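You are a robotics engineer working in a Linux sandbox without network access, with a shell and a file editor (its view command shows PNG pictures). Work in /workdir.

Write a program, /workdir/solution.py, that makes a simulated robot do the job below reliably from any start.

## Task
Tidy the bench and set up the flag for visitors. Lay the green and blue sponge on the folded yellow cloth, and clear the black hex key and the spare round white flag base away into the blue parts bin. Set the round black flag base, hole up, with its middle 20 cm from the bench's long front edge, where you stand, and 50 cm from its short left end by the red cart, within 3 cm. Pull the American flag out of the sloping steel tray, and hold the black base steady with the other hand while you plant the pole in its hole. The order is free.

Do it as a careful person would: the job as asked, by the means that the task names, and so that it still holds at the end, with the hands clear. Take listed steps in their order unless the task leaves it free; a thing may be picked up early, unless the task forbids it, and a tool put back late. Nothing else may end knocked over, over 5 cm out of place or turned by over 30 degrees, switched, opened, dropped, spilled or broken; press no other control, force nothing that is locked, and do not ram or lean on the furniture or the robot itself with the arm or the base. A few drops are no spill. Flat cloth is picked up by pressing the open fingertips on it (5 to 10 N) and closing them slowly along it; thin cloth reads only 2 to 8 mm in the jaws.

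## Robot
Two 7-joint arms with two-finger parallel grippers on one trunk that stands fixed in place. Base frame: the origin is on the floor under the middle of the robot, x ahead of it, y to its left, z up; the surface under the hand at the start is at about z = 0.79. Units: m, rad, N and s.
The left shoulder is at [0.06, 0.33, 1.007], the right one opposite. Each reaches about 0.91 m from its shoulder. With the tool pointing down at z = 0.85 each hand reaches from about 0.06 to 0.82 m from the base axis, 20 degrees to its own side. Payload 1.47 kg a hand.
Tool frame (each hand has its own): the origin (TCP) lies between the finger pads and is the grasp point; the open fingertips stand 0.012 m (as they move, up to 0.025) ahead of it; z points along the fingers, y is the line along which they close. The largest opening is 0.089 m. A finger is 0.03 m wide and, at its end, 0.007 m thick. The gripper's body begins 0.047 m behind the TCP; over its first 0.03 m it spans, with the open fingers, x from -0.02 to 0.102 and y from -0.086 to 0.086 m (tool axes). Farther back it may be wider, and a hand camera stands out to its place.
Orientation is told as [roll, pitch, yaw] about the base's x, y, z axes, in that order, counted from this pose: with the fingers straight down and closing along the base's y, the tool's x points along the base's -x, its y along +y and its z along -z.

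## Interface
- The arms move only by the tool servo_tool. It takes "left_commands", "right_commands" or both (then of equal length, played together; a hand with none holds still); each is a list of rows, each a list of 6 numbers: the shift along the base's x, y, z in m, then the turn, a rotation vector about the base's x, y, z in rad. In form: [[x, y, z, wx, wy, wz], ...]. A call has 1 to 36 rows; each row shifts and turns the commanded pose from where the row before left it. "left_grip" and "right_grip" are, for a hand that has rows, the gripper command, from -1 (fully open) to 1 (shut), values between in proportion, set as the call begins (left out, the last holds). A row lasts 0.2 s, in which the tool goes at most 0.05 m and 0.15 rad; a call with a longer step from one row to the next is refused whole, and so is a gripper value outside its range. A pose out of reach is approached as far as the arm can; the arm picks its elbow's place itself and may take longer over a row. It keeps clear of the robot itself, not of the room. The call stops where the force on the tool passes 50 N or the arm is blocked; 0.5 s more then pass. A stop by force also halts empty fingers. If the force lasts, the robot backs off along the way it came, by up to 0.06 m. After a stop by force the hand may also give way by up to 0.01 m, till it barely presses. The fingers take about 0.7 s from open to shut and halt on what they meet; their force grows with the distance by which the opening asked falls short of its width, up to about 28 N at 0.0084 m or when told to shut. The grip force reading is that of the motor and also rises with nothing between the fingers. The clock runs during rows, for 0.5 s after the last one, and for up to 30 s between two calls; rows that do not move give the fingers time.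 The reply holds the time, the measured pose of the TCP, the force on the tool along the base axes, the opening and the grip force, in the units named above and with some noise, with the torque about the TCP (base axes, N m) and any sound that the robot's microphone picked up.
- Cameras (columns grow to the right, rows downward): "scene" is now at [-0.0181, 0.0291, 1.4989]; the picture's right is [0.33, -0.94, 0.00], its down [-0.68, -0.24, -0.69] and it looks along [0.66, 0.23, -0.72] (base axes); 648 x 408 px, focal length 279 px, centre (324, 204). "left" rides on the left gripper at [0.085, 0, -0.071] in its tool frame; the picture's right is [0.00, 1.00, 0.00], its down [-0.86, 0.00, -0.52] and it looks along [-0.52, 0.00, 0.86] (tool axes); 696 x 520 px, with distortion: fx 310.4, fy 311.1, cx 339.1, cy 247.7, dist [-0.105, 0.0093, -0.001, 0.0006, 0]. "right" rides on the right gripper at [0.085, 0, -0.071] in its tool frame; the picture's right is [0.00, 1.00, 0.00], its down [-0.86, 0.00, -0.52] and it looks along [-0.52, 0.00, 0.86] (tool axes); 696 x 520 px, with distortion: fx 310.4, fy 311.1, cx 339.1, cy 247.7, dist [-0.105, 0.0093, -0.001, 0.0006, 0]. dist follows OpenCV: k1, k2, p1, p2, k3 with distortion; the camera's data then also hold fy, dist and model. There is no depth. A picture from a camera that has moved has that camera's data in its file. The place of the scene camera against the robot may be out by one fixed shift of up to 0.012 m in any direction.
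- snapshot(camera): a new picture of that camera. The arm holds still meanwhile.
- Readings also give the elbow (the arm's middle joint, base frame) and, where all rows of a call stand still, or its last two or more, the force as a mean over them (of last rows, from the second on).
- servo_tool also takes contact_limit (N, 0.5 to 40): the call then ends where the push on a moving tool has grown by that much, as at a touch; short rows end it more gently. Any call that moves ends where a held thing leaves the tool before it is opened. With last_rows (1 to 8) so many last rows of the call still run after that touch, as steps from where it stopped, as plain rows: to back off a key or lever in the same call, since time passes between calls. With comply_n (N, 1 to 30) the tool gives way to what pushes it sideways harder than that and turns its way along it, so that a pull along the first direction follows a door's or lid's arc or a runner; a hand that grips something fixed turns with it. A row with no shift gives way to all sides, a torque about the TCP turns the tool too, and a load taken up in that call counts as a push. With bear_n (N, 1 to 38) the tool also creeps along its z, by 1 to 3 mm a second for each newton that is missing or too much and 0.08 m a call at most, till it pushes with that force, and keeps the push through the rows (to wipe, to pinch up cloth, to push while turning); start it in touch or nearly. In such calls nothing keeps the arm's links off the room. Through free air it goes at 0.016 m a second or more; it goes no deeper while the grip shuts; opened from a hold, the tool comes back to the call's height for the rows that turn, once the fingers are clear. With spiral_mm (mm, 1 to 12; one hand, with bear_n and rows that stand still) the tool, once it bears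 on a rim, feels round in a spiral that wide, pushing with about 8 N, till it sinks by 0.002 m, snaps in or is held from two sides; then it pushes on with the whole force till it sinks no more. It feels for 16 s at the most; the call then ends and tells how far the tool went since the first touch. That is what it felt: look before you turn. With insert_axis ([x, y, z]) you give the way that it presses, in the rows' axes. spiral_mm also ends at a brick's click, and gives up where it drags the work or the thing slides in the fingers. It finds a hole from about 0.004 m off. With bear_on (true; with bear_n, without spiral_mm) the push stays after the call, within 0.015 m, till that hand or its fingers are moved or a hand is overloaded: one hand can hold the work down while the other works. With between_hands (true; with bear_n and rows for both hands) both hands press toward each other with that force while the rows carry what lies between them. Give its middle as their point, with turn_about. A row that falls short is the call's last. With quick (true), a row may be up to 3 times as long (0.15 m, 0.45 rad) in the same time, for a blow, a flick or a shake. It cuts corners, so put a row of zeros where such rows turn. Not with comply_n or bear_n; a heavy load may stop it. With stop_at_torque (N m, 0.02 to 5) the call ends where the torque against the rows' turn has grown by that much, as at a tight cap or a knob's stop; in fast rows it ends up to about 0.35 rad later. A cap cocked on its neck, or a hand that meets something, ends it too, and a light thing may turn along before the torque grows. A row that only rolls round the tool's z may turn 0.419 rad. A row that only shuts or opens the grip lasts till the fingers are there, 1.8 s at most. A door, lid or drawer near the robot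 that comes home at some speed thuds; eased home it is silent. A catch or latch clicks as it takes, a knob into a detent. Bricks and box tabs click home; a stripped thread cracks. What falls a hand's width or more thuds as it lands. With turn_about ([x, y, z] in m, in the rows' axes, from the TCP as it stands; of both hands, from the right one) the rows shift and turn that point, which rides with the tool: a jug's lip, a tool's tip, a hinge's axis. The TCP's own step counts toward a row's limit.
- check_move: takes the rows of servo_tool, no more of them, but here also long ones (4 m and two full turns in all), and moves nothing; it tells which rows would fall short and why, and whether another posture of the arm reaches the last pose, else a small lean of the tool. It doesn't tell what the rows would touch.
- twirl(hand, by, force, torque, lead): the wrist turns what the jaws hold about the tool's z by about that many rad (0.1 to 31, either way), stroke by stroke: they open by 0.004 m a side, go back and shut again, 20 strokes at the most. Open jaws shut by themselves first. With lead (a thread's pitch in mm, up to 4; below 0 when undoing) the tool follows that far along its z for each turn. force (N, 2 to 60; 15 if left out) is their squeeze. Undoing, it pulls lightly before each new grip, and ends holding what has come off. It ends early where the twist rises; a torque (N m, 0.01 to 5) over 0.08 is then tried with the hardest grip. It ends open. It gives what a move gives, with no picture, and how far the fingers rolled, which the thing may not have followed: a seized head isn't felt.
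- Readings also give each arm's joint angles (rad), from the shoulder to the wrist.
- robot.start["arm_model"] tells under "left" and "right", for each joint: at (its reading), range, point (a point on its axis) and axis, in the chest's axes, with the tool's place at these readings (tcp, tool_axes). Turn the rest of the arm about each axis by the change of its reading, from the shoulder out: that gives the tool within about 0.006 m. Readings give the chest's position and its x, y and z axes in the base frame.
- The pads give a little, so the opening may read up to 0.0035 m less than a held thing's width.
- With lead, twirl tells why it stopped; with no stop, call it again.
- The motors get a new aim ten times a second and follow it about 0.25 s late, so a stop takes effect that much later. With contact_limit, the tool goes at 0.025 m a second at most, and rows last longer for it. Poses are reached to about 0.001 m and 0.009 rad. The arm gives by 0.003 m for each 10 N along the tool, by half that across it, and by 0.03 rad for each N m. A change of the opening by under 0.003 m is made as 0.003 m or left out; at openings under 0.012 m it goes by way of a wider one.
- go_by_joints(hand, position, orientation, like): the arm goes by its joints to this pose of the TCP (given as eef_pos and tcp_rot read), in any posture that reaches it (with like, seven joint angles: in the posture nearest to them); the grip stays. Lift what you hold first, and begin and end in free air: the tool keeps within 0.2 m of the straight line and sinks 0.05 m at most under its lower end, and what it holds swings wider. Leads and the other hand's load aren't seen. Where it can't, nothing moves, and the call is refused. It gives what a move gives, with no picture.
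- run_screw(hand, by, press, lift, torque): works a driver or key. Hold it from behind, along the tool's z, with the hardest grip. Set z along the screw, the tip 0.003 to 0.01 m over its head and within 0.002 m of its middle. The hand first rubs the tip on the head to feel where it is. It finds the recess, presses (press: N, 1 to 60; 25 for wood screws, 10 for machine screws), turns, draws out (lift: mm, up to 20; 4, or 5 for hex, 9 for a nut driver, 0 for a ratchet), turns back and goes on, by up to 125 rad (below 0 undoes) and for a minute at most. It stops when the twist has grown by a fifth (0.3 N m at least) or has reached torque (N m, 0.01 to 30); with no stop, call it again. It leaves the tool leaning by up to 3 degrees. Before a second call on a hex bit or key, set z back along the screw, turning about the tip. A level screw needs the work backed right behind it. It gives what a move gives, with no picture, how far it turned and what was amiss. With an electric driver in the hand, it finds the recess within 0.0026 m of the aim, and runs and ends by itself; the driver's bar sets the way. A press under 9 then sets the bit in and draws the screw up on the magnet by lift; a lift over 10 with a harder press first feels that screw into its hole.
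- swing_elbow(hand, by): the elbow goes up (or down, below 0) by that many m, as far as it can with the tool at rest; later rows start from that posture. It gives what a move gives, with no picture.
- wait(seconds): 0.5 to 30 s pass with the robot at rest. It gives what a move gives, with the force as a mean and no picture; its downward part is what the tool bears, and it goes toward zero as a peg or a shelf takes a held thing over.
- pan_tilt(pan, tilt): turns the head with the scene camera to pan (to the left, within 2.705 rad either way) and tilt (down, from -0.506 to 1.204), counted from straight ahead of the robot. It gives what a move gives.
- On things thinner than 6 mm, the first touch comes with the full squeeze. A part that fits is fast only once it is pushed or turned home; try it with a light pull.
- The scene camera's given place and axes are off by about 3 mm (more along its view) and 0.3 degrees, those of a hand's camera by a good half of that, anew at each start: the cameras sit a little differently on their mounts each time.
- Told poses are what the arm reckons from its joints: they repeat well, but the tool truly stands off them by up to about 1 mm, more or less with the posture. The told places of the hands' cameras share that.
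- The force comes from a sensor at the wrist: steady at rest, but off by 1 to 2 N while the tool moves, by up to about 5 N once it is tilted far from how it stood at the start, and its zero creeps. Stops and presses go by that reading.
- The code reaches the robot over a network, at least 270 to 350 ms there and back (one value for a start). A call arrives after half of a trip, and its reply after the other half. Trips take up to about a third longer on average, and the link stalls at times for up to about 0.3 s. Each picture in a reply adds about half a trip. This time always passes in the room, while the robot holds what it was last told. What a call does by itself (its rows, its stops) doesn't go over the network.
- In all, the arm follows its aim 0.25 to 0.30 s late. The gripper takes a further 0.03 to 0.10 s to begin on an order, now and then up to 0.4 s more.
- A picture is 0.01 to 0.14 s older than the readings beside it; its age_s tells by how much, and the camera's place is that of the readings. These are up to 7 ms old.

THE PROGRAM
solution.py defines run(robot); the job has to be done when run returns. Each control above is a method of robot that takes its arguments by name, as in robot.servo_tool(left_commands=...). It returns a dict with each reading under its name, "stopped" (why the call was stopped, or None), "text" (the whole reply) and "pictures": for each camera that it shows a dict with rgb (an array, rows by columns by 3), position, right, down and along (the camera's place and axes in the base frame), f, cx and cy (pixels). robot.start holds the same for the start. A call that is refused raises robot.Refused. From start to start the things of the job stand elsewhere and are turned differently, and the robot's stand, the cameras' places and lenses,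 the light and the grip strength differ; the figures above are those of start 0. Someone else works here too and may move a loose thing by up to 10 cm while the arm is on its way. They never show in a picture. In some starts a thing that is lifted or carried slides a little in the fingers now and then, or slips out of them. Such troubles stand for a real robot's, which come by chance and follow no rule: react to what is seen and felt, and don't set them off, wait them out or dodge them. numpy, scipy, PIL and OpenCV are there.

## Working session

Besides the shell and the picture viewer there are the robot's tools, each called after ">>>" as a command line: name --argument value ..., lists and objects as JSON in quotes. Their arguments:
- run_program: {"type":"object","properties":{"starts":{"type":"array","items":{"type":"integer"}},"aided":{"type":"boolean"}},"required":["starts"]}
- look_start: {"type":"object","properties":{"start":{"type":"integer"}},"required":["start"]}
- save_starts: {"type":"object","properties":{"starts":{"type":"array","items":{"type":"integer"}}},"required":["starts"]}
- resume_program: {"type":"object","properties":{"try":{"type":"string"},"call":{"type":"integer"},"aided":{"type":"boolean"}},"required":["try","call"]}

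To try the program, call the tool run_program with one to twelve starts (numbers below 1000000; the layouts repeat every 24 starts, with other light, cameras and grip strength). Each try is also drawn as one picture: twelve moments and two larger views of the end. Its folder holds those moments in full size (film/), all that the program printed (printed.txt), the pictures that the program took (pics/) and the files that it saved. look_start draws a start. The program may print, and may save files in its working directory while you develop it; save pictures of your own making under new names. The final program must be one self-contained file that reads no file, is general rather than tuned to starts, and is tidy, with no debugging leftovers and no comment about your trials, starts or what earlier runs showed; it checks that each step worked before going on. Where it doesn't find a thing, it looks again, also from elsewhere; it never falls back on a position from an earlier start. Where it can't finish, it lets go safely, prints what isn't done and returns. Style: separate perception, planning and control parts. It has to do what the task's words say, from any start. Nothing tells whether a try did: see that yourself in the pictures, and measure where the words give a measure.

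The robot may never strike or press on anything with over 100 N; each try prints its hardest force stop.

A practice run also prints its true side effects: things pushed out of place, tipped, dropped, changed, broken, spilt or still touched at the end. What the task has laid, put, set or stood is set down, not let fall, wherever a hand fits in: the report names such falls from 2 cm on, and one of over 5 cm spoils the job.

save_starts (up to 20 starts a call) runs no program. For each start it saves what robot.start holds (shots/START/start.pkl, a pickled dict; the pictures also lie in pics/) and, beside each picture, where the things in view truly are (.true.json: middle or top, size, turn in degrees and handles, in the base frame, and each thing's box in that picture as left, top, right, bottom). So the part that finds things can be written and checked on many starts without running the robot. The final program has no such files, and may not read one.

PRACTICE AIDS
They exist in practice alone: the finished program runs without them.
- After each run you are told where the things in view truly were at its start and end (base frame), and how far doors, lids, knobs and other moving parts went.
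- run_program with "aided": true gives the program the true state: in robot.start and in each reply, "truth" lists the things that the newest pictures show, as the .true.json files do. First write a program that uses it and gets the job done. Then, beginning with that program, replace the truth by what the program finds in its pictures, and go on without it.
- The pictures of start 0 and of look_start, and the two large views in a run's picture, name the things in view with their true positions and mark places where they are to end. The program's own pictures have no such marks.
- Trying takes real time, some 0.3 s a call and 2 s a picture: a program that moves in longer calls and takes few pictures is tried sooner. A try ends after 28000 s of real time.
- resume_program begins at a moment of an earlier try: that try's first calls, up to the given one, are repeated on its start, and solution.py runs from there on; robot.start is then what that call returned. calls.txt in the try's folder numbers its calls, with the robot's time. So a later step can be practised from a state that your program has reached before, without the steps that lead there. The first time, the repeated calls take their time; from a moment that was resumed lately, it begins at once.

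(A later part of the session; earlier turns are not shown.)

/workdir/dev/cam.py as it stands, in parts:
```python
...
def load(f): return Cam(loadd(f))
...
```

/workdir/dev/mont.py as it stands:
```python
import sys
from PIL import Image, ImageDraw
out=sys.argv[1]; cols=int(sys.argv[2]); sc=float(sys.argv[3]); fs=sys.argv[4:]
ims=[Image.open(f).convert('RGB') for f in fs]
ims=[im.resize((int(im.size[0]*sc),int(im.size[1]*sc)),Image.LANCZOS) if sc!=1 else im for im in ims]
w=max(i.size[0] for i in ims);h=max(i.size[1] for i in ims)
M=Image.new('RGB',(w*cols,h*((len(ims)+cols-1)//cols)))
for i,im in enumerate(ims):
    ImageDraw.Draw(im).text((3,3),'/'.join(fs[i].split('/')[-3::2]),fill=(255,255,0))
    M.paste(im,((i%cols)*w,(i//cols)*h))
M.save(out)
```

```bash
cd /workdir; cat src/p4*.py; cat dev/devlog.py dev/exp5.py dev/ed.py dev/show.py dev/fake.py dev/replay.py
```

```text
# ======================================================================================
# Control
# ======================================================================================

class Mishap(Exception):
    """A step did not end as it should."""


class Refusal(Mishap):
    """The robot would not make a move."""


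class Body:
    """The robot's controls, with its latest readings and what each hand holds."""

    def __init__(self, robot):
        self.robot, self.readings = robot, robot.start
        self.arms = {side: Arm(robot.start, side) for side in SIDES}
        self.holds = dict.fromkeys(SIDES)

    def call(self, control, **arguments):
        """Runs one of the robot's controls, and checks that what was held is still held."""
        try:
            reply = getattr(self.robot, control)(**arguments)
        except self.robot.Refused as refusal:
            dev_log("REFUSED", control, refusal)  #DEV
            raise Refusal(f"a move was refused ({refusal})") from refusal
        if "left_eef_pos" in reply:
            self.readings = reply
        dev_call(self, control, arguments, reply)  #DEV
        for side in SIDES:
            if self.holds[side] and not self.grips(side):
                self.holds[side] = None
                raise Mishap(f"the {side} hand lost what it held")
        return reply

    def reading(self, side, name):
        return np.array(self.readings[f"{side}_{name}"], float)

    def joints(self, side):
        return self.reading(side, "joint angles")

    def width(self, side):
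        return float(self.reading(side, "width"))

    def grips(self, side):
        return self.width(side) > 0.0015 and self.reading(side, "grip_force") > 1.5

    def pose(self, side):
        axes = Rotation.from_euler("xyz", self.reading(side, "tcp_rot")).as_matrix() @ TOOL_DOWN
        return self.reading(side, "eef_pos"), axes

    def hand(self, side):
        hold = self.holds[side]
        return Hand(self.width(side), hold.spheres()) if hold else Hand(self.width(side))

    def spheres(self, side):
        return whole_arm(self.arms[side], self.hand(side), self.joints(side), *self.pose(side))

    def own_hand(self, camera):
        """Spheres of the hand on which a camera rides."""
        opening = self.width(camera)
        return carry(np.vstack([finger_spheres(opening), palm_spheres(opening)[:-2]]), *self.pose(camera))

    def in_the_way(self, camera):
        """Spheres of the robot that may hide things from a camera."""
        spheres = [self.own_hand(side) if side == camera else self.spheres(side) for side in SIDES]
        return np.vstack(spheres) + (0, 0, 0, 0.003)

    def picture(self, camera):
        return self.call("snapshot", camera=camera)["pictures"][camera]

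    def glide(self, side, point, axes=None, step=0.03, limit=None):
        """Moves the tool straight; with a limit, only till it touches. True if it got there."""
        start, start_axes = self.pose(side)
        shift = point - start
        spin = np.zeros(3) if axes is None else turn_between(start_axes, axes)
        count = int(np.ceil(max(np.linalg.norm(shift) / step, np.linalg.norm(spin) / 0.1, 1)))
        row = (np.r_[shift, spin] / count).tolist()
        guard = {} if limit is None else {"contact_limit": limit}
        for done in range(0, count, 36):
            rows = {f"{side}_commands": [row] * min(36, count - done)}
            if self.call("servo_tool", **rows, **guard)["stopped"]:
                return False
        return True

    def shift(self, side, by, **how):
        return self.glide(side, self.pose(side)[0] + by, **how)

    def grip(self, side, opening):
        """Drives the fingers toward an opening."""
        command = float(np.clip(1 - 2 * opening / FULL_OPENING, -1, 1))
        self.call("servo_tool", **{f"{side}_commands": [[0.0] * 6] * 4, f"{side}_grip": command})

    def let_go(self, side, opening):
        self.holds[side] = None
        self.grip(side, opening)

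    def hop(self, side, joints):
        """Goes to a posture by the joints; where that is refused, in halves and at last by the tool."""
        (point,), (axes,) = self.arms[side].pose(joints)
        angles = Rotation.from_matrix(axes @ TOOL_DOWN).as_euler("xyz")
        try:
            arrived = not self.call("go_by_joints", hand=side, position=point.tolist(),
                                    orientation=angles.tolist(), like=joints.tolist())["stopped"]
        except Refusal:
            if np.abs(joints - self.joints(side)).max() > 0.3:
                self.hop(side, (joints + self.joints(side)) / 2)
                return self.hop(side, joints)
            arrived = self.glide(side, point, axes, step=0.015)
        if not arrived or np.abs(self.joints(side) - joints).max() > 0.5:
            raise Mishap(f"the {side} arm did not get where it was sent")
        return None

    def follow(self, side, path):
        """Goes through the postures of a path."""
        for joints in split_path(self.arms[side], path):
            self.hop(side, joints)
import time as _time, pickle as _pickle
np.set_printoptions(precision=4, suppress=True, linewidth=220)
DEV = {"n": 0, "truth": {}, "t0": _time.process_time(), "pics": 0, "bench_y": None}
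def dev_log(*a):
    print(f"[{DEV['n']:3d}]", *a)
def dev_truth(reply):
    tr = reply.get("truth") if hasattr(reply, "get") else None
    if not tr: return
    things = tr["things"] if isinstance(tr, dict) and "things" in tr else tr
    if isinstance(things, dict): things = [t for v in things.values() for t in (v["things"] if isinstance(v, dict) else v)]
    for t in things:
        if not isinstance(t, dict): continue
        n = {'folded cleaning cloth': 'cloth', 'parts bin': 'bin', 'hex key': 'key', 'pin block': 'block', 'small american flag': 'flag', "black stand's hole": 'hole'}.get(t["name"], t["name"])
        if n == 'flag desk stand': DEV["truth"].setdefault('_stands', []).append(t); DEV["truth"]['_stands'] = DEV["truth"]['_stands'][-2:]
        DEV["truth"][n] = t
def dev_call(body, control, args, reply):
    DEV["n"] += 1
    dev_truth(reply)
    if control == "snapshot":
        cam = args["camera"]
        _pickle.dump({"readings": {k: v for k, v in body.readings.items() if k not in ("pictures", "text")}, "truth": reply.get("truth"), "holds": {s: h and dict(h.__dict__, place=getattr(h, 'place', None) and h.place.__dict__) for s, h in body.holds.items()}}, open(f"state_{DEV['n']:03d}.pkl", "wb"))
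        dev_log("   snap", cam); return
    side = args.get("hand") or ("left" if "left_commands" in args else "right")
    extra = {k: (round(v, 2) if isinstance(v, float) else v) for k, v in args.items() if k not in ("hand", "position", "orientation", "like", "left_commands", "right_commands")}
    sound = [l for l in reply["text"].split("\n") if "sound" in l.lower() or "heard" in l.lower() or "spiral" in l.lower() or "felt" in l.lower()]
    dev_log("  ", control[:5], side[0], extra or "", "p", body.reading(side, "eef_pos"), "w", body.width(side), "gf", body.reading(side, "grip_force"), "F", body.reading(side, "ft_force"), "t", reply["time"], "cpu", round(_time.process_time() - DEV["t0"]), ("STOP " + str(reply["stopped"])) if reply["stopped"] else "", sound or "")
def dev_seen(job, name, place):
    if not DEV["truth"]: dev_truth(job.start)
    if place is None: return dev_log("seen", name, None)
    T = DEV["truth"]; t = T.get(name); e = ""
    if name in ("white", "black") and T.get('_stands'):
        t = min(T['_stands'], key=lambda t: np.linalg.norm(np.array(t["centre"][:2]) - place.point[:2]))
    if t and "centre" in t:
        c = np.array(t["centre"][:2])
        if name == "key" and "yaw" in t: c = c + .0155 * heading(np.radians(t['yaw'] - 90))[:2] - .001 * heading(np.radians(t['yaw']))[:2]
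        e = f"err {np.round((place.point[:2] - c) * 1e3, 1)} tyaw {t.get('yaw')} tilt {t.get('tilt')}"
    dev_log("seen", name, place.point, f"yaw {np.degrees(place.yaw):.0f} q {place.quality:.2f}", place.form, e)
def dev_bench(job):
    dev_log("bench", job.scene.bench.point, round(np.degrees(job.scene.bench.yaw), 2), "goal", job.scene.goal())
def dev_plan(name, side, st, relay=False):
    z = st.axes[:, 2]
    dev_log("PLAN", name, side, "relay" if relay else "", "cost", round(float(st.cost), 2), st.point, "z", np.round(z, 2), "x", np.round(st.axes[:, 0], 2), "back", st.back, "q", np.round(st.joints, 2))
def dev_resume(robot, cls, start_no):
    """A job object for a resumed try: the arm model and the scene come from the saved start."""
    class Fake:
        Refused = robot.Refused
        start = _pickle.load(open(f"/workdir/shots/{start_no}/start.pkl", "rb"))
    job = cls(Fake()); pictures = [Fake.start["pictures"][s] for s in SIDES]
    job.scene = Scene(job.bench_from(dict(zip(SIDES, pictures))))
    job.notice(FINDERS, [job.view(s, p) for s, p in zip(SIDES, pictures)])
    job.body.robot = robot; job.body.call("wait", seconds=0.5)
    return job
def dev_pole(what, pole):
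    t = DEV["truth"].get("flag")
    dev_log("pole", what, pole.tip, pole.axis, "centre", pole.at(0.139), "truth", t and (t["centre"], t.get("tilt")), DEV["truth"].get("hole", {}).get("top"))
def run(robot):
    job = dev_resume(robot, Planter, 0); sc = job.scene
    for n in ("key", "white", "sponge"): del sc.places[n]
    sc.places["black"] = Place(np.array([0.5066, 0.0319, 0.79]))
    job.set_up_flag()
    for side in SIDES: job.park(side)
P1,P2,P3,P4,P5=['/workdir/src/'+n for n in ('p1_shapes.py','p2_perception.py','p3_planning.py','p4_control.py','p5_job.py')]
def sub(p,a,b):
    s=open(p).read(); assert s.count(a)==1,(p,s.count(a),a); open(p,'w').write(s.replace(a,b))
def between(p,a,b,new):
    s=open(p).read(); assert s.count(a)==1,(p,s.count(a),a); i=s.index(a); j=s.index(b,i+1) if b else len(s); open(p,'w').write(s[:i]+new+s[j:])
# montage of a run's pictures by call number: show.py RUN scale cols n1 n2 ...
import sys,glob,re,subprocess
run=glob.glob(f'/workdir/runs/{int(sys.argv[1]):03d}_*')
run=[r for r in run if len(run)==1 or r.endswith('start'+sys.argv[2])][0]; args=sys.argv[3:] if len(glob.glob(f'/workdir/runs/{int(sys.argv[1]):03d}_*'))>1 else sys.argv[2:]
states=sorted(glob.glob(f'{run}/state_*.pkl')); pics=[p for p in sorted(glob.glob(f'{run}/pics/*.png'),key=lambda p:int(p.split('/')[-1].split('_')[0])) if not p.split('/')[-1].startswith('000')]
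pics=pics[len(pics)-len(states):]; m={int(re.findall(r'(\d+)\.pkl',s)[0]):p for s,p in zip(states,pics)}
fs=[m[int(n)] for n in args[2:]]; print(fs)
subprocess.run(['python3','/workdir/dev/mont.py','/tmp/m.png',args[1],args[0]]+fs)
# plans from the start pictures only, no robot
import sys,pickle,time,json
sys.path.insert(0,'/workdir'); import solution as S; from solution import *
class R:
    class Refused(Exception): pass
def job_for(s):
    r=R(); r.start=pickle.load(open(f'/workdir/shots/{s}/start.pkl','rb'))
    S.DEV['truth'].clear()
    for c in ('left','right'): dev_truth({'truth':json.load(open(f'/workdir/shots/{s}/pics/000_{c}.true.json'))})
    j=Planter(r); j.park=lambda side:None; j.aim=lambda *a,**k:None; j.survey(); return j
if __name__=='__main__':
  for s in map(int,sys.argv[1:]):
    print('=====',s); t=time.time(); j=job_for(s); print('survey',round(time.time()-t,1))
    for side in SIDES:
        t=time.time(); a=j.body.arms[side]; p=find_path(a,j.body.hand(side),j.room(side),j.body.joints(side),parking_joints(a)); print('park',side,p and len(p),p and len(split_path(a,p)),round(time.time()-t,1))
    for n in DESTINATIONS:
        t=time.time()
        if n not in j.scene.places: continue
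        try:
            side,g,relay=j.plan_move(n); dev_plan(n,side,g,relay)
            st=j.settings(side,Hold(n,j.scene.places[n],g.point,g.axes),j.free_spots(n) if relay else j.targets(n),True)[0]; dev_plan('   set',side,st); 
            if not relay: j.scene.places[n]=replace(j.scene.places[n],point=st.target.point,yaw=st.target.yaw)
        except Mishap as m: print('MISHAP',m)
        print(round(time.time()-t,1),'s')
# rebuilds the views of a run from its pictures and states
import sys,pickle,glob,json,time,re
sys.path.insert(0,'/workdir'); sys.path.insert(0,'/workdir/dev'); import solution as S; from solution import *
from cam import loadd
from fake import job_for,R
def snaps(run):
    states=sorted(glob.glob(f'{run}/state_*.pkl')); pics=[p for p in sorted(glob.glob(f'{run}/pics/*.png')) if not p.split('/')[-1].startswith('000')]
    pics=pics[len(pics)-len(states):]
    return [(int(re.findall(r'(\d+)\.pkl',s)[0]),s,p) for s,p in zip(states,pics)]
def view_of(j,s,p):
    st=pickle.load(open(s,'rb')); j.body.readings=st['readings']; dev_truth(st)
    cam=p.split('_')[-1][:-4]; return j.view(cam,loadd(p)),cam,st
if __name__=='__main__':
    run=sys.argv[1]; j=job_for(int(run.rstrip('/').split('start')[-1])%24); names=sys.argv[2].split(','); sel=set(map(int,sys.argv[3:]))
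    for n,s,p in snaps(run):
        if sel and n not in sel: continue
        v,cam,st=view_of(j,s,p); S.DEV['n']=n
        for name in names:
            k=j.scene.places.get(name); t=time.time()
            f=FINDERS[name].find(j.scene.masked(name,v),j.scene.bench,around(k.point,.17) if k else work_area(j.scene.bench),BENCH_Z); dev_seen(j,name,f)
            if k: j.scene.is_gone(name,v)
```

```bash
cd /workdir; cat src/p5*.py
```

```text
# ======================================================================================
# The job
# ======================================================================================

WORDS = {"sponge": "the sponge", "cloth": "the cloth", "bin": "the parts bin", "key": "the hex key",
         "white": "the white base", "black": "the black base", "flag": "the flag"}
RESTS_ON = {"sponge": ("cloth",), "key": (), "white": ("key",), "black": ()}
LOOKOUTS = ((0.42, -0.68), (0.28, -0.28), (0.22, -0.58), (0.50, -0.42), (0.38, -0.10), (0.15, -0.85))
ALL_ROUND = np.arange(12) * np.pi / 6


def other(side):
    return SIDES[1 - SIDES.index(side)]


class Worker:
    """Looking and getting about."""

    def __init__(self, robot):
        self.body = Body(robot)
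        self.scene = None
        self.start = robot.start
        self.failed = []

    def free_hands(self):
        return [side for side in SIDES if self.body.holds[side] is None]

    def balanced(self, view):
        return view.balance(lambda points: on_top(self.scene.bench, points, 0.01))

    def view(self, camera, picture=None):
        """A view of the bench, without what the robot, its load and the tray hide."""
        view = View(picture or self.body.picture(camera), self.body.in_the_way(camera), self.scene.tray)
        if isinstance(self.body.holds.get(camera), Hold):
            view.hide(carry(self.body.holds[camera].spheres(), *self.body.pose(camera)) + (0, 0, 0, 0.008))
        return self.balanced(view)

    def room(self, side, without=(), alone=False):
        spheres = np.zeros((0, 4)) if alone else self.body.spheres(other(side)) + (0, 0, 0, 0.005)
        return Room(self.scene.solids(without), spheres)

    def stances(self, side, hand, room, options, thorough=False):
        """The options that can be taken, the best first; those like a failed one count as worse."""
        options = [replace(o, cost=o.cost + 1.5 * sum(o.is_like(f) for f in self.failed)) for o in options]
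        return settle(self.body.arms[side], hand, room, options, thorough)

    def travel(self, side, joints):
        arm, now = self.body.arms[side], self.body.joints(side)
        points, axes = arm.pose(np.array([now, joints]))
        if (np.abs(joints - now).max() < 0.2 and np.linalg.norm(points[0] - points[1]) < 0.002
                and np.abs(axes[0] - axes[1]).max() < 0.01):
            return
        path = find_path(arm, self.body.hand(side), self.room(side), now, joints)
        if path is None:
            raise Mishap(f"there is no free way for the {side} arm")
        self.body.follow(side, path)

    def park(self, side):
        self.travel(side, parking_joints(self.body.arms[side]))

    def aim(self, target, sides, bearings=ALL_ROUND, pitches=(-8, 10, 30, 50), distance=0.36):
        """Brings one of the hands' cameras to bear on a point. Tells which, or None if none can."""
        choices = []
        for side in sides:
            options = viewing_options(target, distance, bearings, pitches, self.room(side, ("flag",), True))
            choices += [(stance.cost + 0.15 * np.abs(stance.joints - self.body.joints(side)).max(), side, stance)
                        for stance in self.stances(side, self.body.hand(side), self.room(side, alone=True), options)]
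        if not choices:
            return None
        _, side, stance = min(choices, key=lambda choice: choice[0])
        self.park(other(side))
        self.travel(side, stance.joints)
        return side

    def notice(self, names, views, area=None):
        """Updates the places of those of the things that the views show, and names them."""
        seen = []
        for name in FINDERS:
            if name in names:
                place = self.scene.find(name, views, area)
                dev_seen(self, name, place)  #DEV
                if place:
                    self.scene.places[name] = place
                    seen.append(name)
        return seen

    def search(self, name, near=None):
        """Looks for a thing near a point, then all over the bench and from several sides."""
        self.scene.places.pop(name, None)
        targets = ([] if near is None else [near]) + [self.scene.bench.to_base((*spot, 0)) for spot in LOOKOUTS]
        for bearings, target in itertools.product((ALL_ROUND, (0.9, 1.4), (-0.9, -1.4)), targets):
            side = self.aim(target, self.free_hands(), bearings)
            if side and self.notice([name], [self.view(side)]):
                return
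        raise Mishap(f"{WORDS[name]} was not found")

    def bench_from(self, pictures):
        views = [View(picture, self.body.in_the_way(camera)) for camera, picture in pictures.items()]
        return find_bench([view.balance(lambda p: (np.abs(p[..., 0] - 0.56) < 0.14) & (np.abs(p[..., 1]) < 0.4))
                           for view in views])

    def survey(self):
        """Finds the bench and what is on it."""
        pictures = {side: self.start["pictures"][side] for side in SIDES}
        bench = self.bench_from(pictures)
        for pan in (0.5, 0.1, 0.9):
            if bench is None:
                self.body.call("pan_tilt", pan=pan, tilt=0.95)
                bench = self.bench_from({camera: self.body.picture(camera) for camera in ("scene", *SIDES)})
        if bench is None:
            raise Mishap("the bench was not found")
        self.scene = Scene(bench)
        dev_bench(self)  #DEV
        self.notice(FINDERS, [self.view(side, picture) for side, picture in pictures.items()])
        for side in sorted(SIDES, key=lambda s: -abs(self.body.pose(s)[0][1])):
            self.park(side)
        for spot in LOOKOUTS[:2]:
            missing = [name for name in FINDERS if name not in self.scene.places]
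            side = missing and self.aim(bench.to_base((*spot, 0)), SIDES)
            if side:
                self.notice(missing, [self.view(side)])


class Tidier(Worker):
    """Taking things and setting them down."""

    def targets(self, name):
        if HOMES[name] is None:
            return spots_near(self.scene.goal(), 0.012, 1.0)
        home = self.scene.places[HOMES[name]]
        if name == "sponge":
            return spots_near(home.point + UP * CLOTH[2], 0.015, 0.5)
        return spots_in_bin(name, home)

    def free_spots(self, name):
        return clear_spots(self.scene.bench, self.room("left", (name,), True), self.scene.goal())

    def settings(self, side, hold, targets):
        hand = Hand(jaws_for(hold.name, hold.place).release, hold.spheres())
        room = self.room(side, (hold.name, *RESTS_ON[hold.name]), True)
        return self.stances(side, hand, room, hold.setting_options(targets))

    def choose(self, name, targets):
        """The cost, the hand and the grasp with which a thing is best brought to one of the targets."""
        place = self.scene.places[name]
        hand, options = Hand(jaws_for(name, place).meet), grasp_options(name, place)
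        plans = []
        for side in self.free_hands():
            for grasp in distinct(self.stances(side, hand, self.room(side, (name,), True), options, True))[:24]:
                if plans and grasp.cost + 0.2 > min(plan[0] for plan in plans):
                    break
                settings = self.settings(side, Hold(name, place, grasp.point, grasp.axes), targets)
                if settings:
                    plans.append((grasp.cost + settings[0].cost, side, grasp))
        return min(plans, key=lambda plan: plan[0], default=None)

    def plan_move(self, name):
        """The hand and the grasp for a thing, and whether it has to go by way of a free spot."""
        direct = self.choose(name, self.targets(name))
        if direct and direct[0] < 5:
            return direct[1], direct[2], False
        relay = self.choose(name, self.free_spots(name))
        if relay and (direct is None or relay[0] + 2 < direct[0]):
            return relay[1], relay[2], True
        if direct:
            return direct[1], direct[2], False
        raise Mishap(f"no hand can get at {WORDS[name]}")

    def check_place(self, side, name, stance):
        """Looks at the thing that a stance is meant for. Gives the stance, corrected, or None if it has moved."""
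        planned, view = self.scene.places[name], self.view(side)
        reach = 0.03 if name in ("key", "white", "black") else 0.09
        if self.notice([name], [view], around(planned.point, reach)):
            return follow_thing(name, stance, planned, self.scene.places[name])
        if not self.scene.is_gone(name, view):
            return stance
        if not self.notice([name], [view]):
            self.search(name, planned.point)
        return None

    def take(self, side, name, grasp):
        """Picks a thing up. False if it is no longer where the grasp was planned."""
        body, jaws = self.body, jaws_for(name, self.scene.places[name])
        self.park(other(side))
        body.grip(side, jaws.meet)
        self.travel(side, grasp.joints)
        grasp = self.check_place(side, name, grasp)
        if grasp is None:
            return False
        body.glide(side, grasp.point + grasp.back, grasp.axes)
        down = body.glide(side, grasp.point + UP * 0.005 * (name == "key"), step=0.004, limit=4)
        if down and not self.scene.is_gone(name, self.view(side)):
            if name == "key":
                body.glide(side, grasp.point - UP * 0.005, step=0.001, limit=3)
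                body.shift(side, -UP * 0.0012)
            body.grip(side, jaws.squeeze)
            if body.grips(side) and body.width(side) < jaws.widest:
                body.holds[side] = Hold(name, self.scene.places.pop(name), *body.pose(side))
                body.shift(side, UP * 0.01, step=0.005)
                body.shift(side, grasp.back - UP * 0.01, step=0.015)
                return True
            body.grip(side, jaws.meet)
        self.failed.append(grasp)
        body.glide(side, grasp.point + grasp.back)
        if not self.notice([name], [self.view(side)]):
            self.search(name, grasp.point)
        return False

    def lower(self, side, setting):
        """Lowers what a hand holds till it rests, and lets go. False if it meets something on the way."""
        body, hold = self.body, self.body.holds[side]
        body.glide(side, setting.point + setting.back, setting.axes)
        if body.glide(side, setting.point + UP * 0.025, step=0.004, limit=4):
            body.glide(side, setting.point - UP * 0.006, step=0.0015, limit=2.5)
        height = body.pose(side)[0][2] - setting.point[2]
        dev_log("set down at", round(height, 4))  #DEV
        if height < 0.02:
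            body.let_go(side, jaws_for(hold.name, hold.place).release)
            body.shift(side, UP * 0.03, step=0.01)
        body.glide(side, setting.point + setting.back)
        return body.holds[side] is None

    def put(self, side, relay):
        """Sets down what a hand holds, where it belongs or on a free spot, and looks where it lies."""
        hold = self.body.holds[side]
        name, home = hold.name, None if relay else HOMES[hold.name]
        for _ in range(6):
            settings = self.settings(side, hold, self.free_spots(name) if relay else self.targets(name))
            if not settings:
                break
            now = self.body.joints(side)
            setting = min(settings, key=lambda s: s.cost + 0.1 * np.abs(s.joints - now).max())
            dev_plan(name + " set", side, setting, relay)  #DEV
            self.park(other(side))
            self.travel(side, setting.joints)
            setting = self.check_place(side, home, setting) if home else setting
            if setting and self.lower(side, setting):
                return self.check_setting(side, hold, setting.target, home)
            self.failed += [setting] if setting else []
        raise Mishap(f"{WORDS[name]} could not be set down")

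    def check_setting(self, side, hold, target, home):
        """Finds a thing that was just let go. Low in the bin it may be out of sight."""
        view = self.view(side)
        stayed = home is None or not self.scene.is_gone(home, view)
        if not stayed:
            self.search(home, target.point)
        if stayed and self.notice([hold.name], [view], around(target.point, 0.12)):
            return
        if stayed and home == "bin":
            self.scene.places[hold.name] = replace(target, form=hold.place.form)
        else:
            self.search(hold.name, target.point)

    def clear_hands(self):
        """After a mishap: sets down what is held, if there is room, and raises the hands off the bench."""
        for side in SIDES:
            hold = self.body.holds[side]
            if isinstance(hold, Hold):
                self.put(side, relay=True)
            elif hold is None:
                self.body.grip(side, max(self.body.width(side), 0.03))
                self.body.shift(side, UP * max(BENCH_Z + 0.13 - self.body.pose(side)[0][2], 0), step=0.015)

    def bring(self, name):
        """Brings a thing to where it belongs, however often it is moved or slips."""
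        lost_at = None
        for _ in range(8):
            for needed in filter(None, (HOMES[name], name)):
                if needed not in self.scene.places:
                    self.search(needed, lost_at)
            if self.scene.is_home(name):
                return
            side, grasp, relay = self.plan_move(name)
            dev_plan(name, side, grasp, relay)  #DEV
            try:
                if self.take(side, name, grasp):
                    self.put(side, relay)
            except Mishap as mishap:
                print(f"With {WORDS[name]}: {mishap}.")
                lost_at = np.r_[self.body.pose(side)[0][:2], BENCH_Z]
                self.failed.append(grasp)
                self.clear_hands()
        raise Mishap("too many tries failed")


class Planter(Tidier):
    """Taking the flag with the left hand, and planting it while the right one holds the base."""

    def close_view(self, side):
        """A view for the pole, which stands in front of everything but the camera's own hand."""
        return self.balanced(View(self.body.picture(side), self.body.own_hand(side)))

    def find_flag(self):
        """The pole in the tray, from two views at least half a radian apart."""
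        guess, planes = self.scene.upright_in_tray(), []
        for bearing in (-0.75, -0.1, 0.35, -1.05, -0.4, 0.6):
            if self.aim(guess.at(0.09), ["left"], [bearing], (54, 45, 62), 0.27):
                plane = sight_pole(self.close_view("left"), guess, (0.03, 0.15), 0.09, 0.25)
                partners = [known for known in planes if plane is not None and abs(known[:3] @ plane[:3]) < 0.88]
                if partners:
                    return pole_in([partners[-1], plane], guess)
                planes += [] if plane is None else [plane]
        raise Mishap("the flag was not found in the tray")

    def pull_flag(self):
        body = self.body
        body.grip("left", POLE_OPENING)
        pole = self.find_flag()
        dev_pole("in tray", pole)  #DEV
        grasps = self.stances("left", Hand(POLE_OPENING), self.room("left", ("flag",)), pole_options(pole))
        if not grasps:
            raise Mishap("the flag is out of reach")
        grasp = grasps[0]
        dev_plan("pole", "left", grasp)  #DEV
        self.scene.flag_solids = flag_parts(pole, self.scene.bench.yaw)
        self.travel("left", grasp.joints)
        plane = sight_pole(self.close_view("left"), pole, (0.04, 0.14), 0.012, 0.08)
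        if plane is None:
            raise Mishap("the pole is not where it seemed to be")
        seen = pole_in([plane], pole)
        if body.glide("left", grasp.point + seen.at(POLE_GRIP) - pole.at(POLE_GRIP), step=0.004, limit=3):
            body.grip("left", 0.0)
            if body.grips("left") and body.width("left") < 0.009:
                body.holds["left"] = seen.into(*body.pose("left"))
                if body.shift("left", seen.axis * 0.06, step=0.004, limit=12):
                    self.scene.flag_solids = []
                    body.shift("left", -0.08 * heading(self.scene.bench.yaw), step=0.02)
                    return
        self.failed.append(grasp)
        body.let_go("left", POLE_OPENING)
        body.shift("left", grasp.back, step=0.01)
        raise Mishap("the pole could not be pulled out")

    def plan_planting(self):
        """A stance for each hand at the base, clear of one another."""
        place, held, arm = self.scene.places["black"], self.body.holds["left"], self.body.arms["right"]
        hand = Hand(self.body.width("left"), held.spheres()[5:])
        plans = []
        for steadying in self.stances("right", Hand(BASE_OPENING), self.room("right", ("black",), True),
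                                      steadying_options(place), True):
            if plans and steadying.cost > min(plan[0] for plan in plans):
                break
            right = whole_arm(arm, Hand(2 * BOSS_RADIUS), steadying.working_joints, steadying.point, steadying.axes)
            options = planting_options(held, self.body.pose("left")[1], place, steadying.target)
            plantings = self.stances("left", hand, Room(self.scene.solids(("black",)), right), options)
            plans += [(steadying.cost + planting.cost, steadying, planting) for planting in plantings[:1]]
        if not plans:
            raise Mishap("the hands can't both get at the base")
        return min(plans, key=lambda plan: plan[0])[1:]

    def held_pole(self):
        return self.body.holds["left"].out_of(*self.body.pose("left"))

    def measure_pole(self, views, reach, lean):
        """Corrects how the pole lies in the left hand, from a view of each hand's camera."""
        guess = self.held_pole()
        planes = [sight_pole(view, guess, (0.004, 0.07), reach, lean) for view in views]
        if any(plane is None for plane in planes):
            raise Mishap("the pole was not seen in the hand")
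        pole = with_tip(views[0], pole_in(planes, guess))
        dev_pole("held", pole)  #DEV
        self.body.holds["left"] = pole.into(*self.body.pose("left"))

    def steady_base(self, steadying):
        """Takes hold of the base, with the pole hovering over it. Tells where the mouth of its hole is."""
        body, planned = self.body, self.scene.places["black"]
        body.grip("right", BASE_OPENING)
        self.travel("right", steadying.joints)
        if self.check_place("right", "black", steadying) is None:
            raise Mishap("the black base has moved")
        place = self.scene.places["black"]
        place.point = nearest_in([sight_base(self.close_view(side), place) for side in SIDES], place.point)
        dev_seen(self, "black", place)  #DEV
        self.move_tip(place.point + UP * (BOSS_HEIGHT + HOVER), step=0.015)
        self.measure_pole([self.close_view(side) for side in SIDES], 0.03, 0.35)
        if body.glide("right", steadying.point + place.point - planned.point, step=0.004, limit=4):
            body.grip("right", 0.0)
            if 0.015 < body.width("right") < 0.03:
                place.point = nearest_in([sight_base(self.close_view("right"), place)], place.point)
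                return place.point + UP * BOSS_HEIGHT
        self.failed.append(steadying)
        raise Mishap("the black base could not be held")

    def move_tip(self, point, **how):
        """Brings the pole's tip to a point, with the pole upright."""
        held, axes = self.body.holds["left"], self.body.pose("left")[1]
        axes = align(axes @ held.axis, UP) @ axes
        return self.body.glide("left", point - axes @ held.tip, axes, **how)

    def feel_for_hole(self, mouth):
        """Taps the pole lightly round the hole's likely place till it goes in. Tells the height of the rim."""
        guess, rim, rise = HoleGuess(), mouth[2], 0.006
        for _ in range(14):
            self.move_tip(np.r_[mouth[:2] + guess.best(), rim + rise], step=0.002)
            if self.body.shift("left", -UP * (rise + 0.006), step=0.001, limit=2):
                return rim
            tip = self.held_pole().tip
            dev_log("tap", (tip - mouth) * 1e3)  #DEV
            guess.rule_out((tip - mouth)[:2])
            rim, rise = tip[2], 0.003
            self.body.shift("left", UP * rise)
        return None

    def insert(self, mouth):
        """Lines the pole up over the hole by both cameras, and pushes it home."""
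        for _ in range(3):
            self.move_tip(self.held_pole().tip * UP + mouth * (1, 1, 0), step=0.004)
            if not self.move_tip(mouth + UP * 0.009, step=0.004, limit=3):
                break
            views = [self.close_view(side) for side in SIDES]
            self.measure_pole(views, 0.008, 0.12)
            mouth = nearest_in([sight_base(views[1], self.scene.places["black"])], mouth)
            rim = self.feel_for_hole(mouth)
            if rim is not None:
                home = not self.body.shift("left", -UP * HOLE_DEPTH, step=0.0015, limit=5)
                depth = rim - self.held_pole().tip[2]
                dev_log("depth", depth, home)  #DEV
                if home and depth > HOLE_DEPTH - 0.005:
                    return
                self.body.shift("left", UP * (depth + 0.009), step=0.003)
        raise Mishap("the pole did not go into the hole")

    def leave_base(self, steadying):
        self.body.grip("right", BASE_OPENING)
        self.body.shift("right", steadying.back * (0.4, 0.4, 0.15), step=0.005)
        self.body.glide("right", steadying.point + steadying.back, step=0.015)

    def plant(self):
        """Plants the held flag in the base and lets go of both."""
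        body = self.body
        steadying, planting = self.plan_planting()
        dev_plan("steady", "right", steadying)  #DEV
        dev_plan("plant", "left", planting)  #DEV
        self.park("right")
        self.travel("left", planting.joints)
        try:
            self.insert(self.steady_base(steadying))
            pole, ahead = self.held_pole(), unit(body.pose("left")[1][:, 2] * (1, 1, 0))
            body.let_go("left", POLE_OPENING)
            body.shift("left", -0.05 * ahead + 0.03 * UP, step=0.008)
            self.scene.flag_solids = flag_parts(pole, np.arctan2(ahead[1], ahead[0]))
        finally:
            if body.holds["left"]:
                body.shift("left", UP * max(planting.point[2] + planting.back[2] - body.pose("left")[0][2], 0), step=0.005)
            if body.pose("right")[0][2] < steadying.point[2] + 0.06:
                self.leave_base(steadying)

    def flag_stands(self):
        """Whether both hands' cameras, from where they are, see the pole upright on the base."""
        upright = Pole(self.scene.places["black"].point + UP * (BOSS_HEIGHT - HOLE_DEPTH), UP)
        planes = [sight_pole(self.close_view(side), upright, (0.035, 0.12), 0.012, 0.1) for side in SIDES]
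        return all(plane is not None for plane in planes)

    def set_up_flag(self):
        for _ in range(6):
            self.bring("black")
            try:
                if self.body.holds["left"] is None:
                    self.pull_flag()
                self.plant()
                if self.flag_stands():
                    return
            except Mishap as mishap:
                print(f"With the flag: {mishap}.")
        raise Mishap("too many tries failed")


def run(robot):
    job = Planter(robot)
    job.survey()
    for name in HOMES:
        try:
            job.bring(name)
        except Mishap as mishap:
            print("NOT DONE", name, mishap)
    job.set_up_flag()
    for side in SIDES:
        job.park(side)
```

```bash
cd /workdir; cat runs/015_start0/printed.txt | cut -c1-250; ls runs/015_start0/pics | tail -20; cat shots/0/pics/000_left.true.json | python3 -c "
import json,sys
d=json.load(sys.stdin)
for t in (d['things'] if isinstance(d,dict) else d): print(t)
"
```

```text
[  0] seen bin [0.3605 0.1019 0.79  ] yaw 267 q 0.94 None 
[  0] seen cloth [0.4794 0.2963 0.79  ] yaw -16 q 0.87 None 
[  0] seen block [ 0.6278 -0.224   0.79  ] yaw -3 q 0.68 None 
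[  0] seen scale [ 0.821  -0.2057  0.79  ] yaw 0 q 0.91 None 
[  0] seen sponge [0.7129 0.1717 0.79  ] yaw 62 q 0.96 (0.089, 0.06, 0.032) 
[  0] seen white [0.6504 0.323  0.79  ] yaw 0 q 1.00 None 
[  0] seen black [0.6659 0.0105 0.79  ] yaw 0 q 1.00 None 
[  0] seen key [0.6344 0.121  0.79  ] yaw 83 q 1.00 1 
[  1]    wait r {'seconds': 0.5} p [ 0.3298 -0.5701  1.1569] w 0.0889 gf 0.0 F [0.6 0.1 0.1] t 230.9 cpu 3  
[  2]    servo l {'left_grip': 0.24} p [0.5081 0.0316 0.9503] w 0.0335 gf 0.2 F [-0.5  0.8  0. ] t 232.7 cpu 3  
[  3]    go_by l  p [0.5241 0.1942 1.1877] w 0.0335 gf 0.0 F [0.  0.5 0.1] t 235.1 cpu 3  
[  4]    go_by l  p [0.6771 0.3816 1.1285] w 0.0335 gf 0.1 F [0.5 0.2 0.3] t 237.5 cpu 3  
[  5]    snap left
[  5] pole line rival 0.0093 0.0541 0.45 seen 0.12 off -0.0165 slope -0.005
[  6]    go_by l  p [0.6365 0.2937 1.1286] w 0.0335 gf 0.0 F [-0.3  0.1  1. ] t 241.1 cpu 4  
[  7]    snap left
[  7] pole line rival 0.008 0.0447 0.37 seen 0.12 off -0.0109 slope -0.015
[  7] pole in tray [0.7752 0.2469 0.9472] [0.0106 0.2436 0.9698] centre [0.7767 0.2808 1.082 ] truth ([0.778, 0.282, 1.081], 15) [0.506, 0.03, 0.797]
[  7] PLAN pole left  cost 0.19 [0.7684 0.2751 1.0509] z [ 0.71 -0.35 -0.61] x [-0.65 -0.01 -0.76] back [-0.0586  0.0289  0.0251] q [-0.27  0.13  0.28  1.92  0.95  0.41  2.23]
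[  8]    go_by l  p [0.7099 0.3037 1.076 ] w 0.0335 gf 0.0 F [0.4 0.6 0.8] t 244.1 cpu 4  
[  9]    snap left
[  9] pole line rival 0.0007 0.066 0.66 seen 0.1 off 0.0 slope 0.01
[ 10]    servo l {'contact_limit': 3} p [0.7692 0.2756 1.0512] w 0.0335 gf 0.0 F [0.1 0.3 0.6] t 249.8 cpu 4  
[ 11]    servo l {'left_grip': 1.0} p [0.7692 0.2756 1.0517] w 0.0047 gf 26.0 F [0.9 1.9 1.7] t 251.9 cpu 4  
[ 12]    servo l {'contact_limit': 12} p [0.7702 0.2905 1.1093] w 0.0047 gf 25.8 F [0.  0.1 0.6] t 255.7 cpu 4  
[ 13]    servo l  p [0.69   0.2907 1.1093] w 0.0047 gf 26.1 F [0.1 0.2 0.1] t 257.6 cpu 4  
[ 13] PLAN steady right  cost 1.24 [0.5093 0.0244 0.8285] z [-0.25  0.69 -0.68] x [ 0.23 -0.64 -0.73] back [ 0.0188 -0.0517  0.08  ] q [0.25 0.4  0.04 1.84 0.9  1.16 1.03]
[ 13] PLAN plant left  cost 0.3 [0.4993 0.0335 0.9052] z [ 0.73 -0.13 -0.67] x [-0.65  0.13 -0.75] back [-0.0837  0.0148  0.085 ] q [ 0.59 -0.4   0.15  2.62 -1.13  0.4  -1.63]
[ 13] REFUSED go_by_joints it found no way there; nothing moved
[ 14]    go_by l  p [0.5619 0.1376 1.0421] w 0.0047 gf 26.3 F [-0.2  0.6  0. ] t 263.2 cpu 5  
[ 15]    go_by l  p [0.4152 0.0487 0.9907] w 0.0047 gf 25.6 F [0.1 0.  0.4] t 267.3 cpu 5  
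[ 16]    servo r {'right_grip': -0.03} p [ 0.3299 -0.5703  1.1569] w 0.046 gf 0.0 F [ 0.4  0.3 -0.1] t 269.4 cpu 5  
[ 17]    go_by r  p [ 0.5273 -0.0266  0.9775] w 0.046 gf 0.0 F [ 0.9 -0.1 -1. ] t 271.8 cpu 5  
[ 18]    go_by r  p [ 0.528  -0.0279  0.9086] w 0.046 gf 0.0 F [ 0.9 -0.3 -0.9] t 273.0 cpu 5  
[ 19]    snap right
[ 19] seen black [0.5076 0.0314 0.79  ] yaw 0 q 0.92 None err [1.6 1.4] tyaw -15.0 tilt 0
[ 20]    snap left
[ 20] base line -0.0034 peak 2.51
[ 21]    snap right
[ 21] base line 0.0002 peak 2.21
[ 21] seen black [0.5088 0.0276 0.79  ] yaw 0 q 0.92 None err [ 2.8 -2.4] tyaw -15.0 tilt 0
[ 22]    servo l  p [0.5015 0.0295 0.9905] w 0.0047 gf 26.1 F [-0.2  0.   1. ] t 276.6 cpu 5  
[ 23]    snap left
[ 24]    snap right
[ 24] pole line rival 0.0015 0.0413 0.63 seen 0.066 off -0.0007 slope -0.004
[ 24] pole line rival 0.0 0.0464 0.7 seen 0.066 off -0.0037 slope 0.016
[ 24] pole held [0.5143 0.0258 0.8778] [-0.0205  0.0028  0.9998] centre [0.5115 0.0262 1.0168] truth ([0.509, 0.027, 1.021], 1) [0.506, 0.03, 0.797]
[ 25]    servo r {'contact_limit': 4} p [0.5115 0.0207 0.8291] w 0.046 gf 0.0 F [ 0.9 -0.3 -0.7] t 283.3 cpu 5  
[ 26]    servo r {'right_grip': 1.0} p [0.5114 0.0208 0.8299] w 0.0179 gf 27.9 F [1.2 0.6 1.5] t 285.4 cpu 5  
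[ 27]    snap right
[ 27] base line -0.0017 peak 2.12
[ 28]    servo l  p [0.4995 0.0314 0.9904] w 0.0047 gf 26.0 F [-0.2  0.1  0.6] t 287.1 cpu 5  
[ 29]    servo l {'contact_limit': 3} p [0.4998 0.031  0.9436] w 0.0047 gf 25.9 F [-0.2  0.3  0.9] t 290.3 cpu 5  
[ 30]    snap left
[ 31]    snap right
[ 31] pole line rival 0.0 0.0438 0.66 seen 0.066 off 0.0 slope -0.009
[ 31] pole line rival 0.0 0.024 0.63 seen 0.038 off -0.0005 slope 0.012
[ 31] pole held [0.5116 0.028  0.8308] [-0.0128 -0.0089  0.9999] centre [0.5098 0.0268 0.9698] truth ([0.508, 0.029, 0.974], 1) [0.506, 0.037, 0.797]
[ 31] base line 0.0001 peak 2.53
[ 32]    servo l  p [0.4997 0.0315 0.9902] w 0.0047 gf 26.3 F [-0.2  0.1  0.6] t 294.1 cpu 6  
[ 33]    servo r {'right_grip': -0.03} p [0.5114 0.0205 0.8298] w 0.046 gf 0.0 F [ 0.9 -0.1 -0.6] t 296.0 cpu 6  
[ 34]    servo r  p [ 0.5191 -0.      0.8413] w 0.046 gf 0.1 F [ 0.6  0.  -0.7] t 298.0 cpu 6  
[ 35]    servo r  p [ 0.5279 -0.0278  0.9086] w 0.046 gf 0.0 F [ 0.9  0.1 -0.7] t 299.9 cpu 6  
Traceback (most recent call last):
  File "solution.py", line 1982, in run
    job.set_up_flag()
    ~~~~~~~~~~~~~~~^^
  File "solution.py", line 1957, in set_up_flag
    self.plant()
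    ~~~~~~~~~~^^
  File "solution.py", line 1934, in plant
    self.insert(self.steady_base(steadying))
    ~~~~~~~~~~~^^^^^^^^^^^^^^^^^^^^^^^^^^^^^
  File "solution.py", line 1910, in insert
    rim = self.feel_for_hole(mouth)
  File "solution.py", line 1889, in feel_for_hole
    guess, rim, rise = HoleGuess(), mouth[2], 0.006
                       ~~~~~~~~~^^
  File "solution.py", line 1350, in __init__
    self.spots = box(*[np.arange(-0.004, 0.0041, 0.0002)] * 2)
                 ~~~^^^^^^^^^^^^^^^^^^^^^^^^^^^^^^^^^^^^^^^^^^
TypeError: box() missing 1 required positional argument: 'zs'
130_left.json
130_left.png
132_left.json
132_left.png
145_right.json
145_right.png
146_left.json
146_left.png
147_right.json
147_right.png
149_left.json
149_left.png
150_right.json
150_right.png
154_right.json
154_right.png
157_left.json
157_left.png
158_right.json
158_right.png
{'name': 'sponge', 'centre': [0.713, 0.174, 0.806], 'corners': [[0.76, 0.2, 0.793], [0.707, 0.227, 0.807], [0.666, 0.148, 0.819], [0.719, 0.12, 0.793]], 'top_z': 0.822, 'box': [254, 282, 307, 325]}
{'name': 'folded cleaning cloth', 'centre': [0.478, 0.298, 0.8], 'size': [0.136, 0.136, 0.02], 'yaw': -106.0, 'tilt': 0, 'foot_top_z': [0.789, 0.811], 'box': [295, 157, 386, 241]}
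{'name': 'flag desk stand', 'centre': [0.668, 0.011, 0.806], 'size': [0.072, 0.072, 0.032], 'yaw': 26.0, 'tilt': 0, 'foot_top_z': [0.79, 0.822], 'box': [187, 268, 221, 297]}
{'name': 'demo bench', 'top': [0.69, -0.16, 0.79], 'size': [1.36, 0.74], 'yaw': -90.0}
{'name': 'small american flag', 'centre': [0.778, 0.282, 1.081], 'size': [0.008, 0.008, 0.278], 'yaw': 124.0, 'tilt': 15, 'foot_top_z': [0.945, 1.217], 'box': [313, 388, 336, 476]}
{'name': "black stand's hole", 'top': [0.668, 0.011, 0.797], 'size': [0.006, 0.006], 'yaw': 26.0}
{'name': 'flag desk stand', 'centre': [0.651, 0.325, 0.806], 'size': [0.072, 0.072, 0.032], 'yaw': -115.0, 'tilt': 0, 'foot_top_z': [0.79, 0.822], 'box': [334, 262, 369, 291]}
{'name': 'parts bin', 'centre': [0.361, 0.103, 0.822], 'size': [0.1, 0.15, 0.065], 'yaw': -3.0, 'tilt': 0, 'foot_top_z': [0.79, 0.855], 'handles': [[0.357, 0.031, 0.822]], 'box': [145, 95, 265, 176]}
{'name': 'hex key', 'centre': [0.622, 0.125, 0.792], 'size': [0.095, 0.036, 0.005], 'yaw': 82.0, 'tilt': 0, 'foot_top_z': [0.79, 0.795], 'handles': [[0.636, 0.113, 0.792]], 'box': [230, 259, 276, 274]}
```

```bash
cd /workdir; python3 dev/show.py 15 1 2 20 21 27 30 31 23
```

```text
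['/workdir/runs/015_start0/pics/146_left.png', '/workdir/runs/015_start0/pics/147_right.png', '/workdir/runs/015_start0/pics/154_right.png', '/workdir/runs/015_start0/pics/157_left.png', '/workdir/runs/015_start0/pics/158_right.png', '/workdir/runs/015_start0/pics/149_left.png']
```

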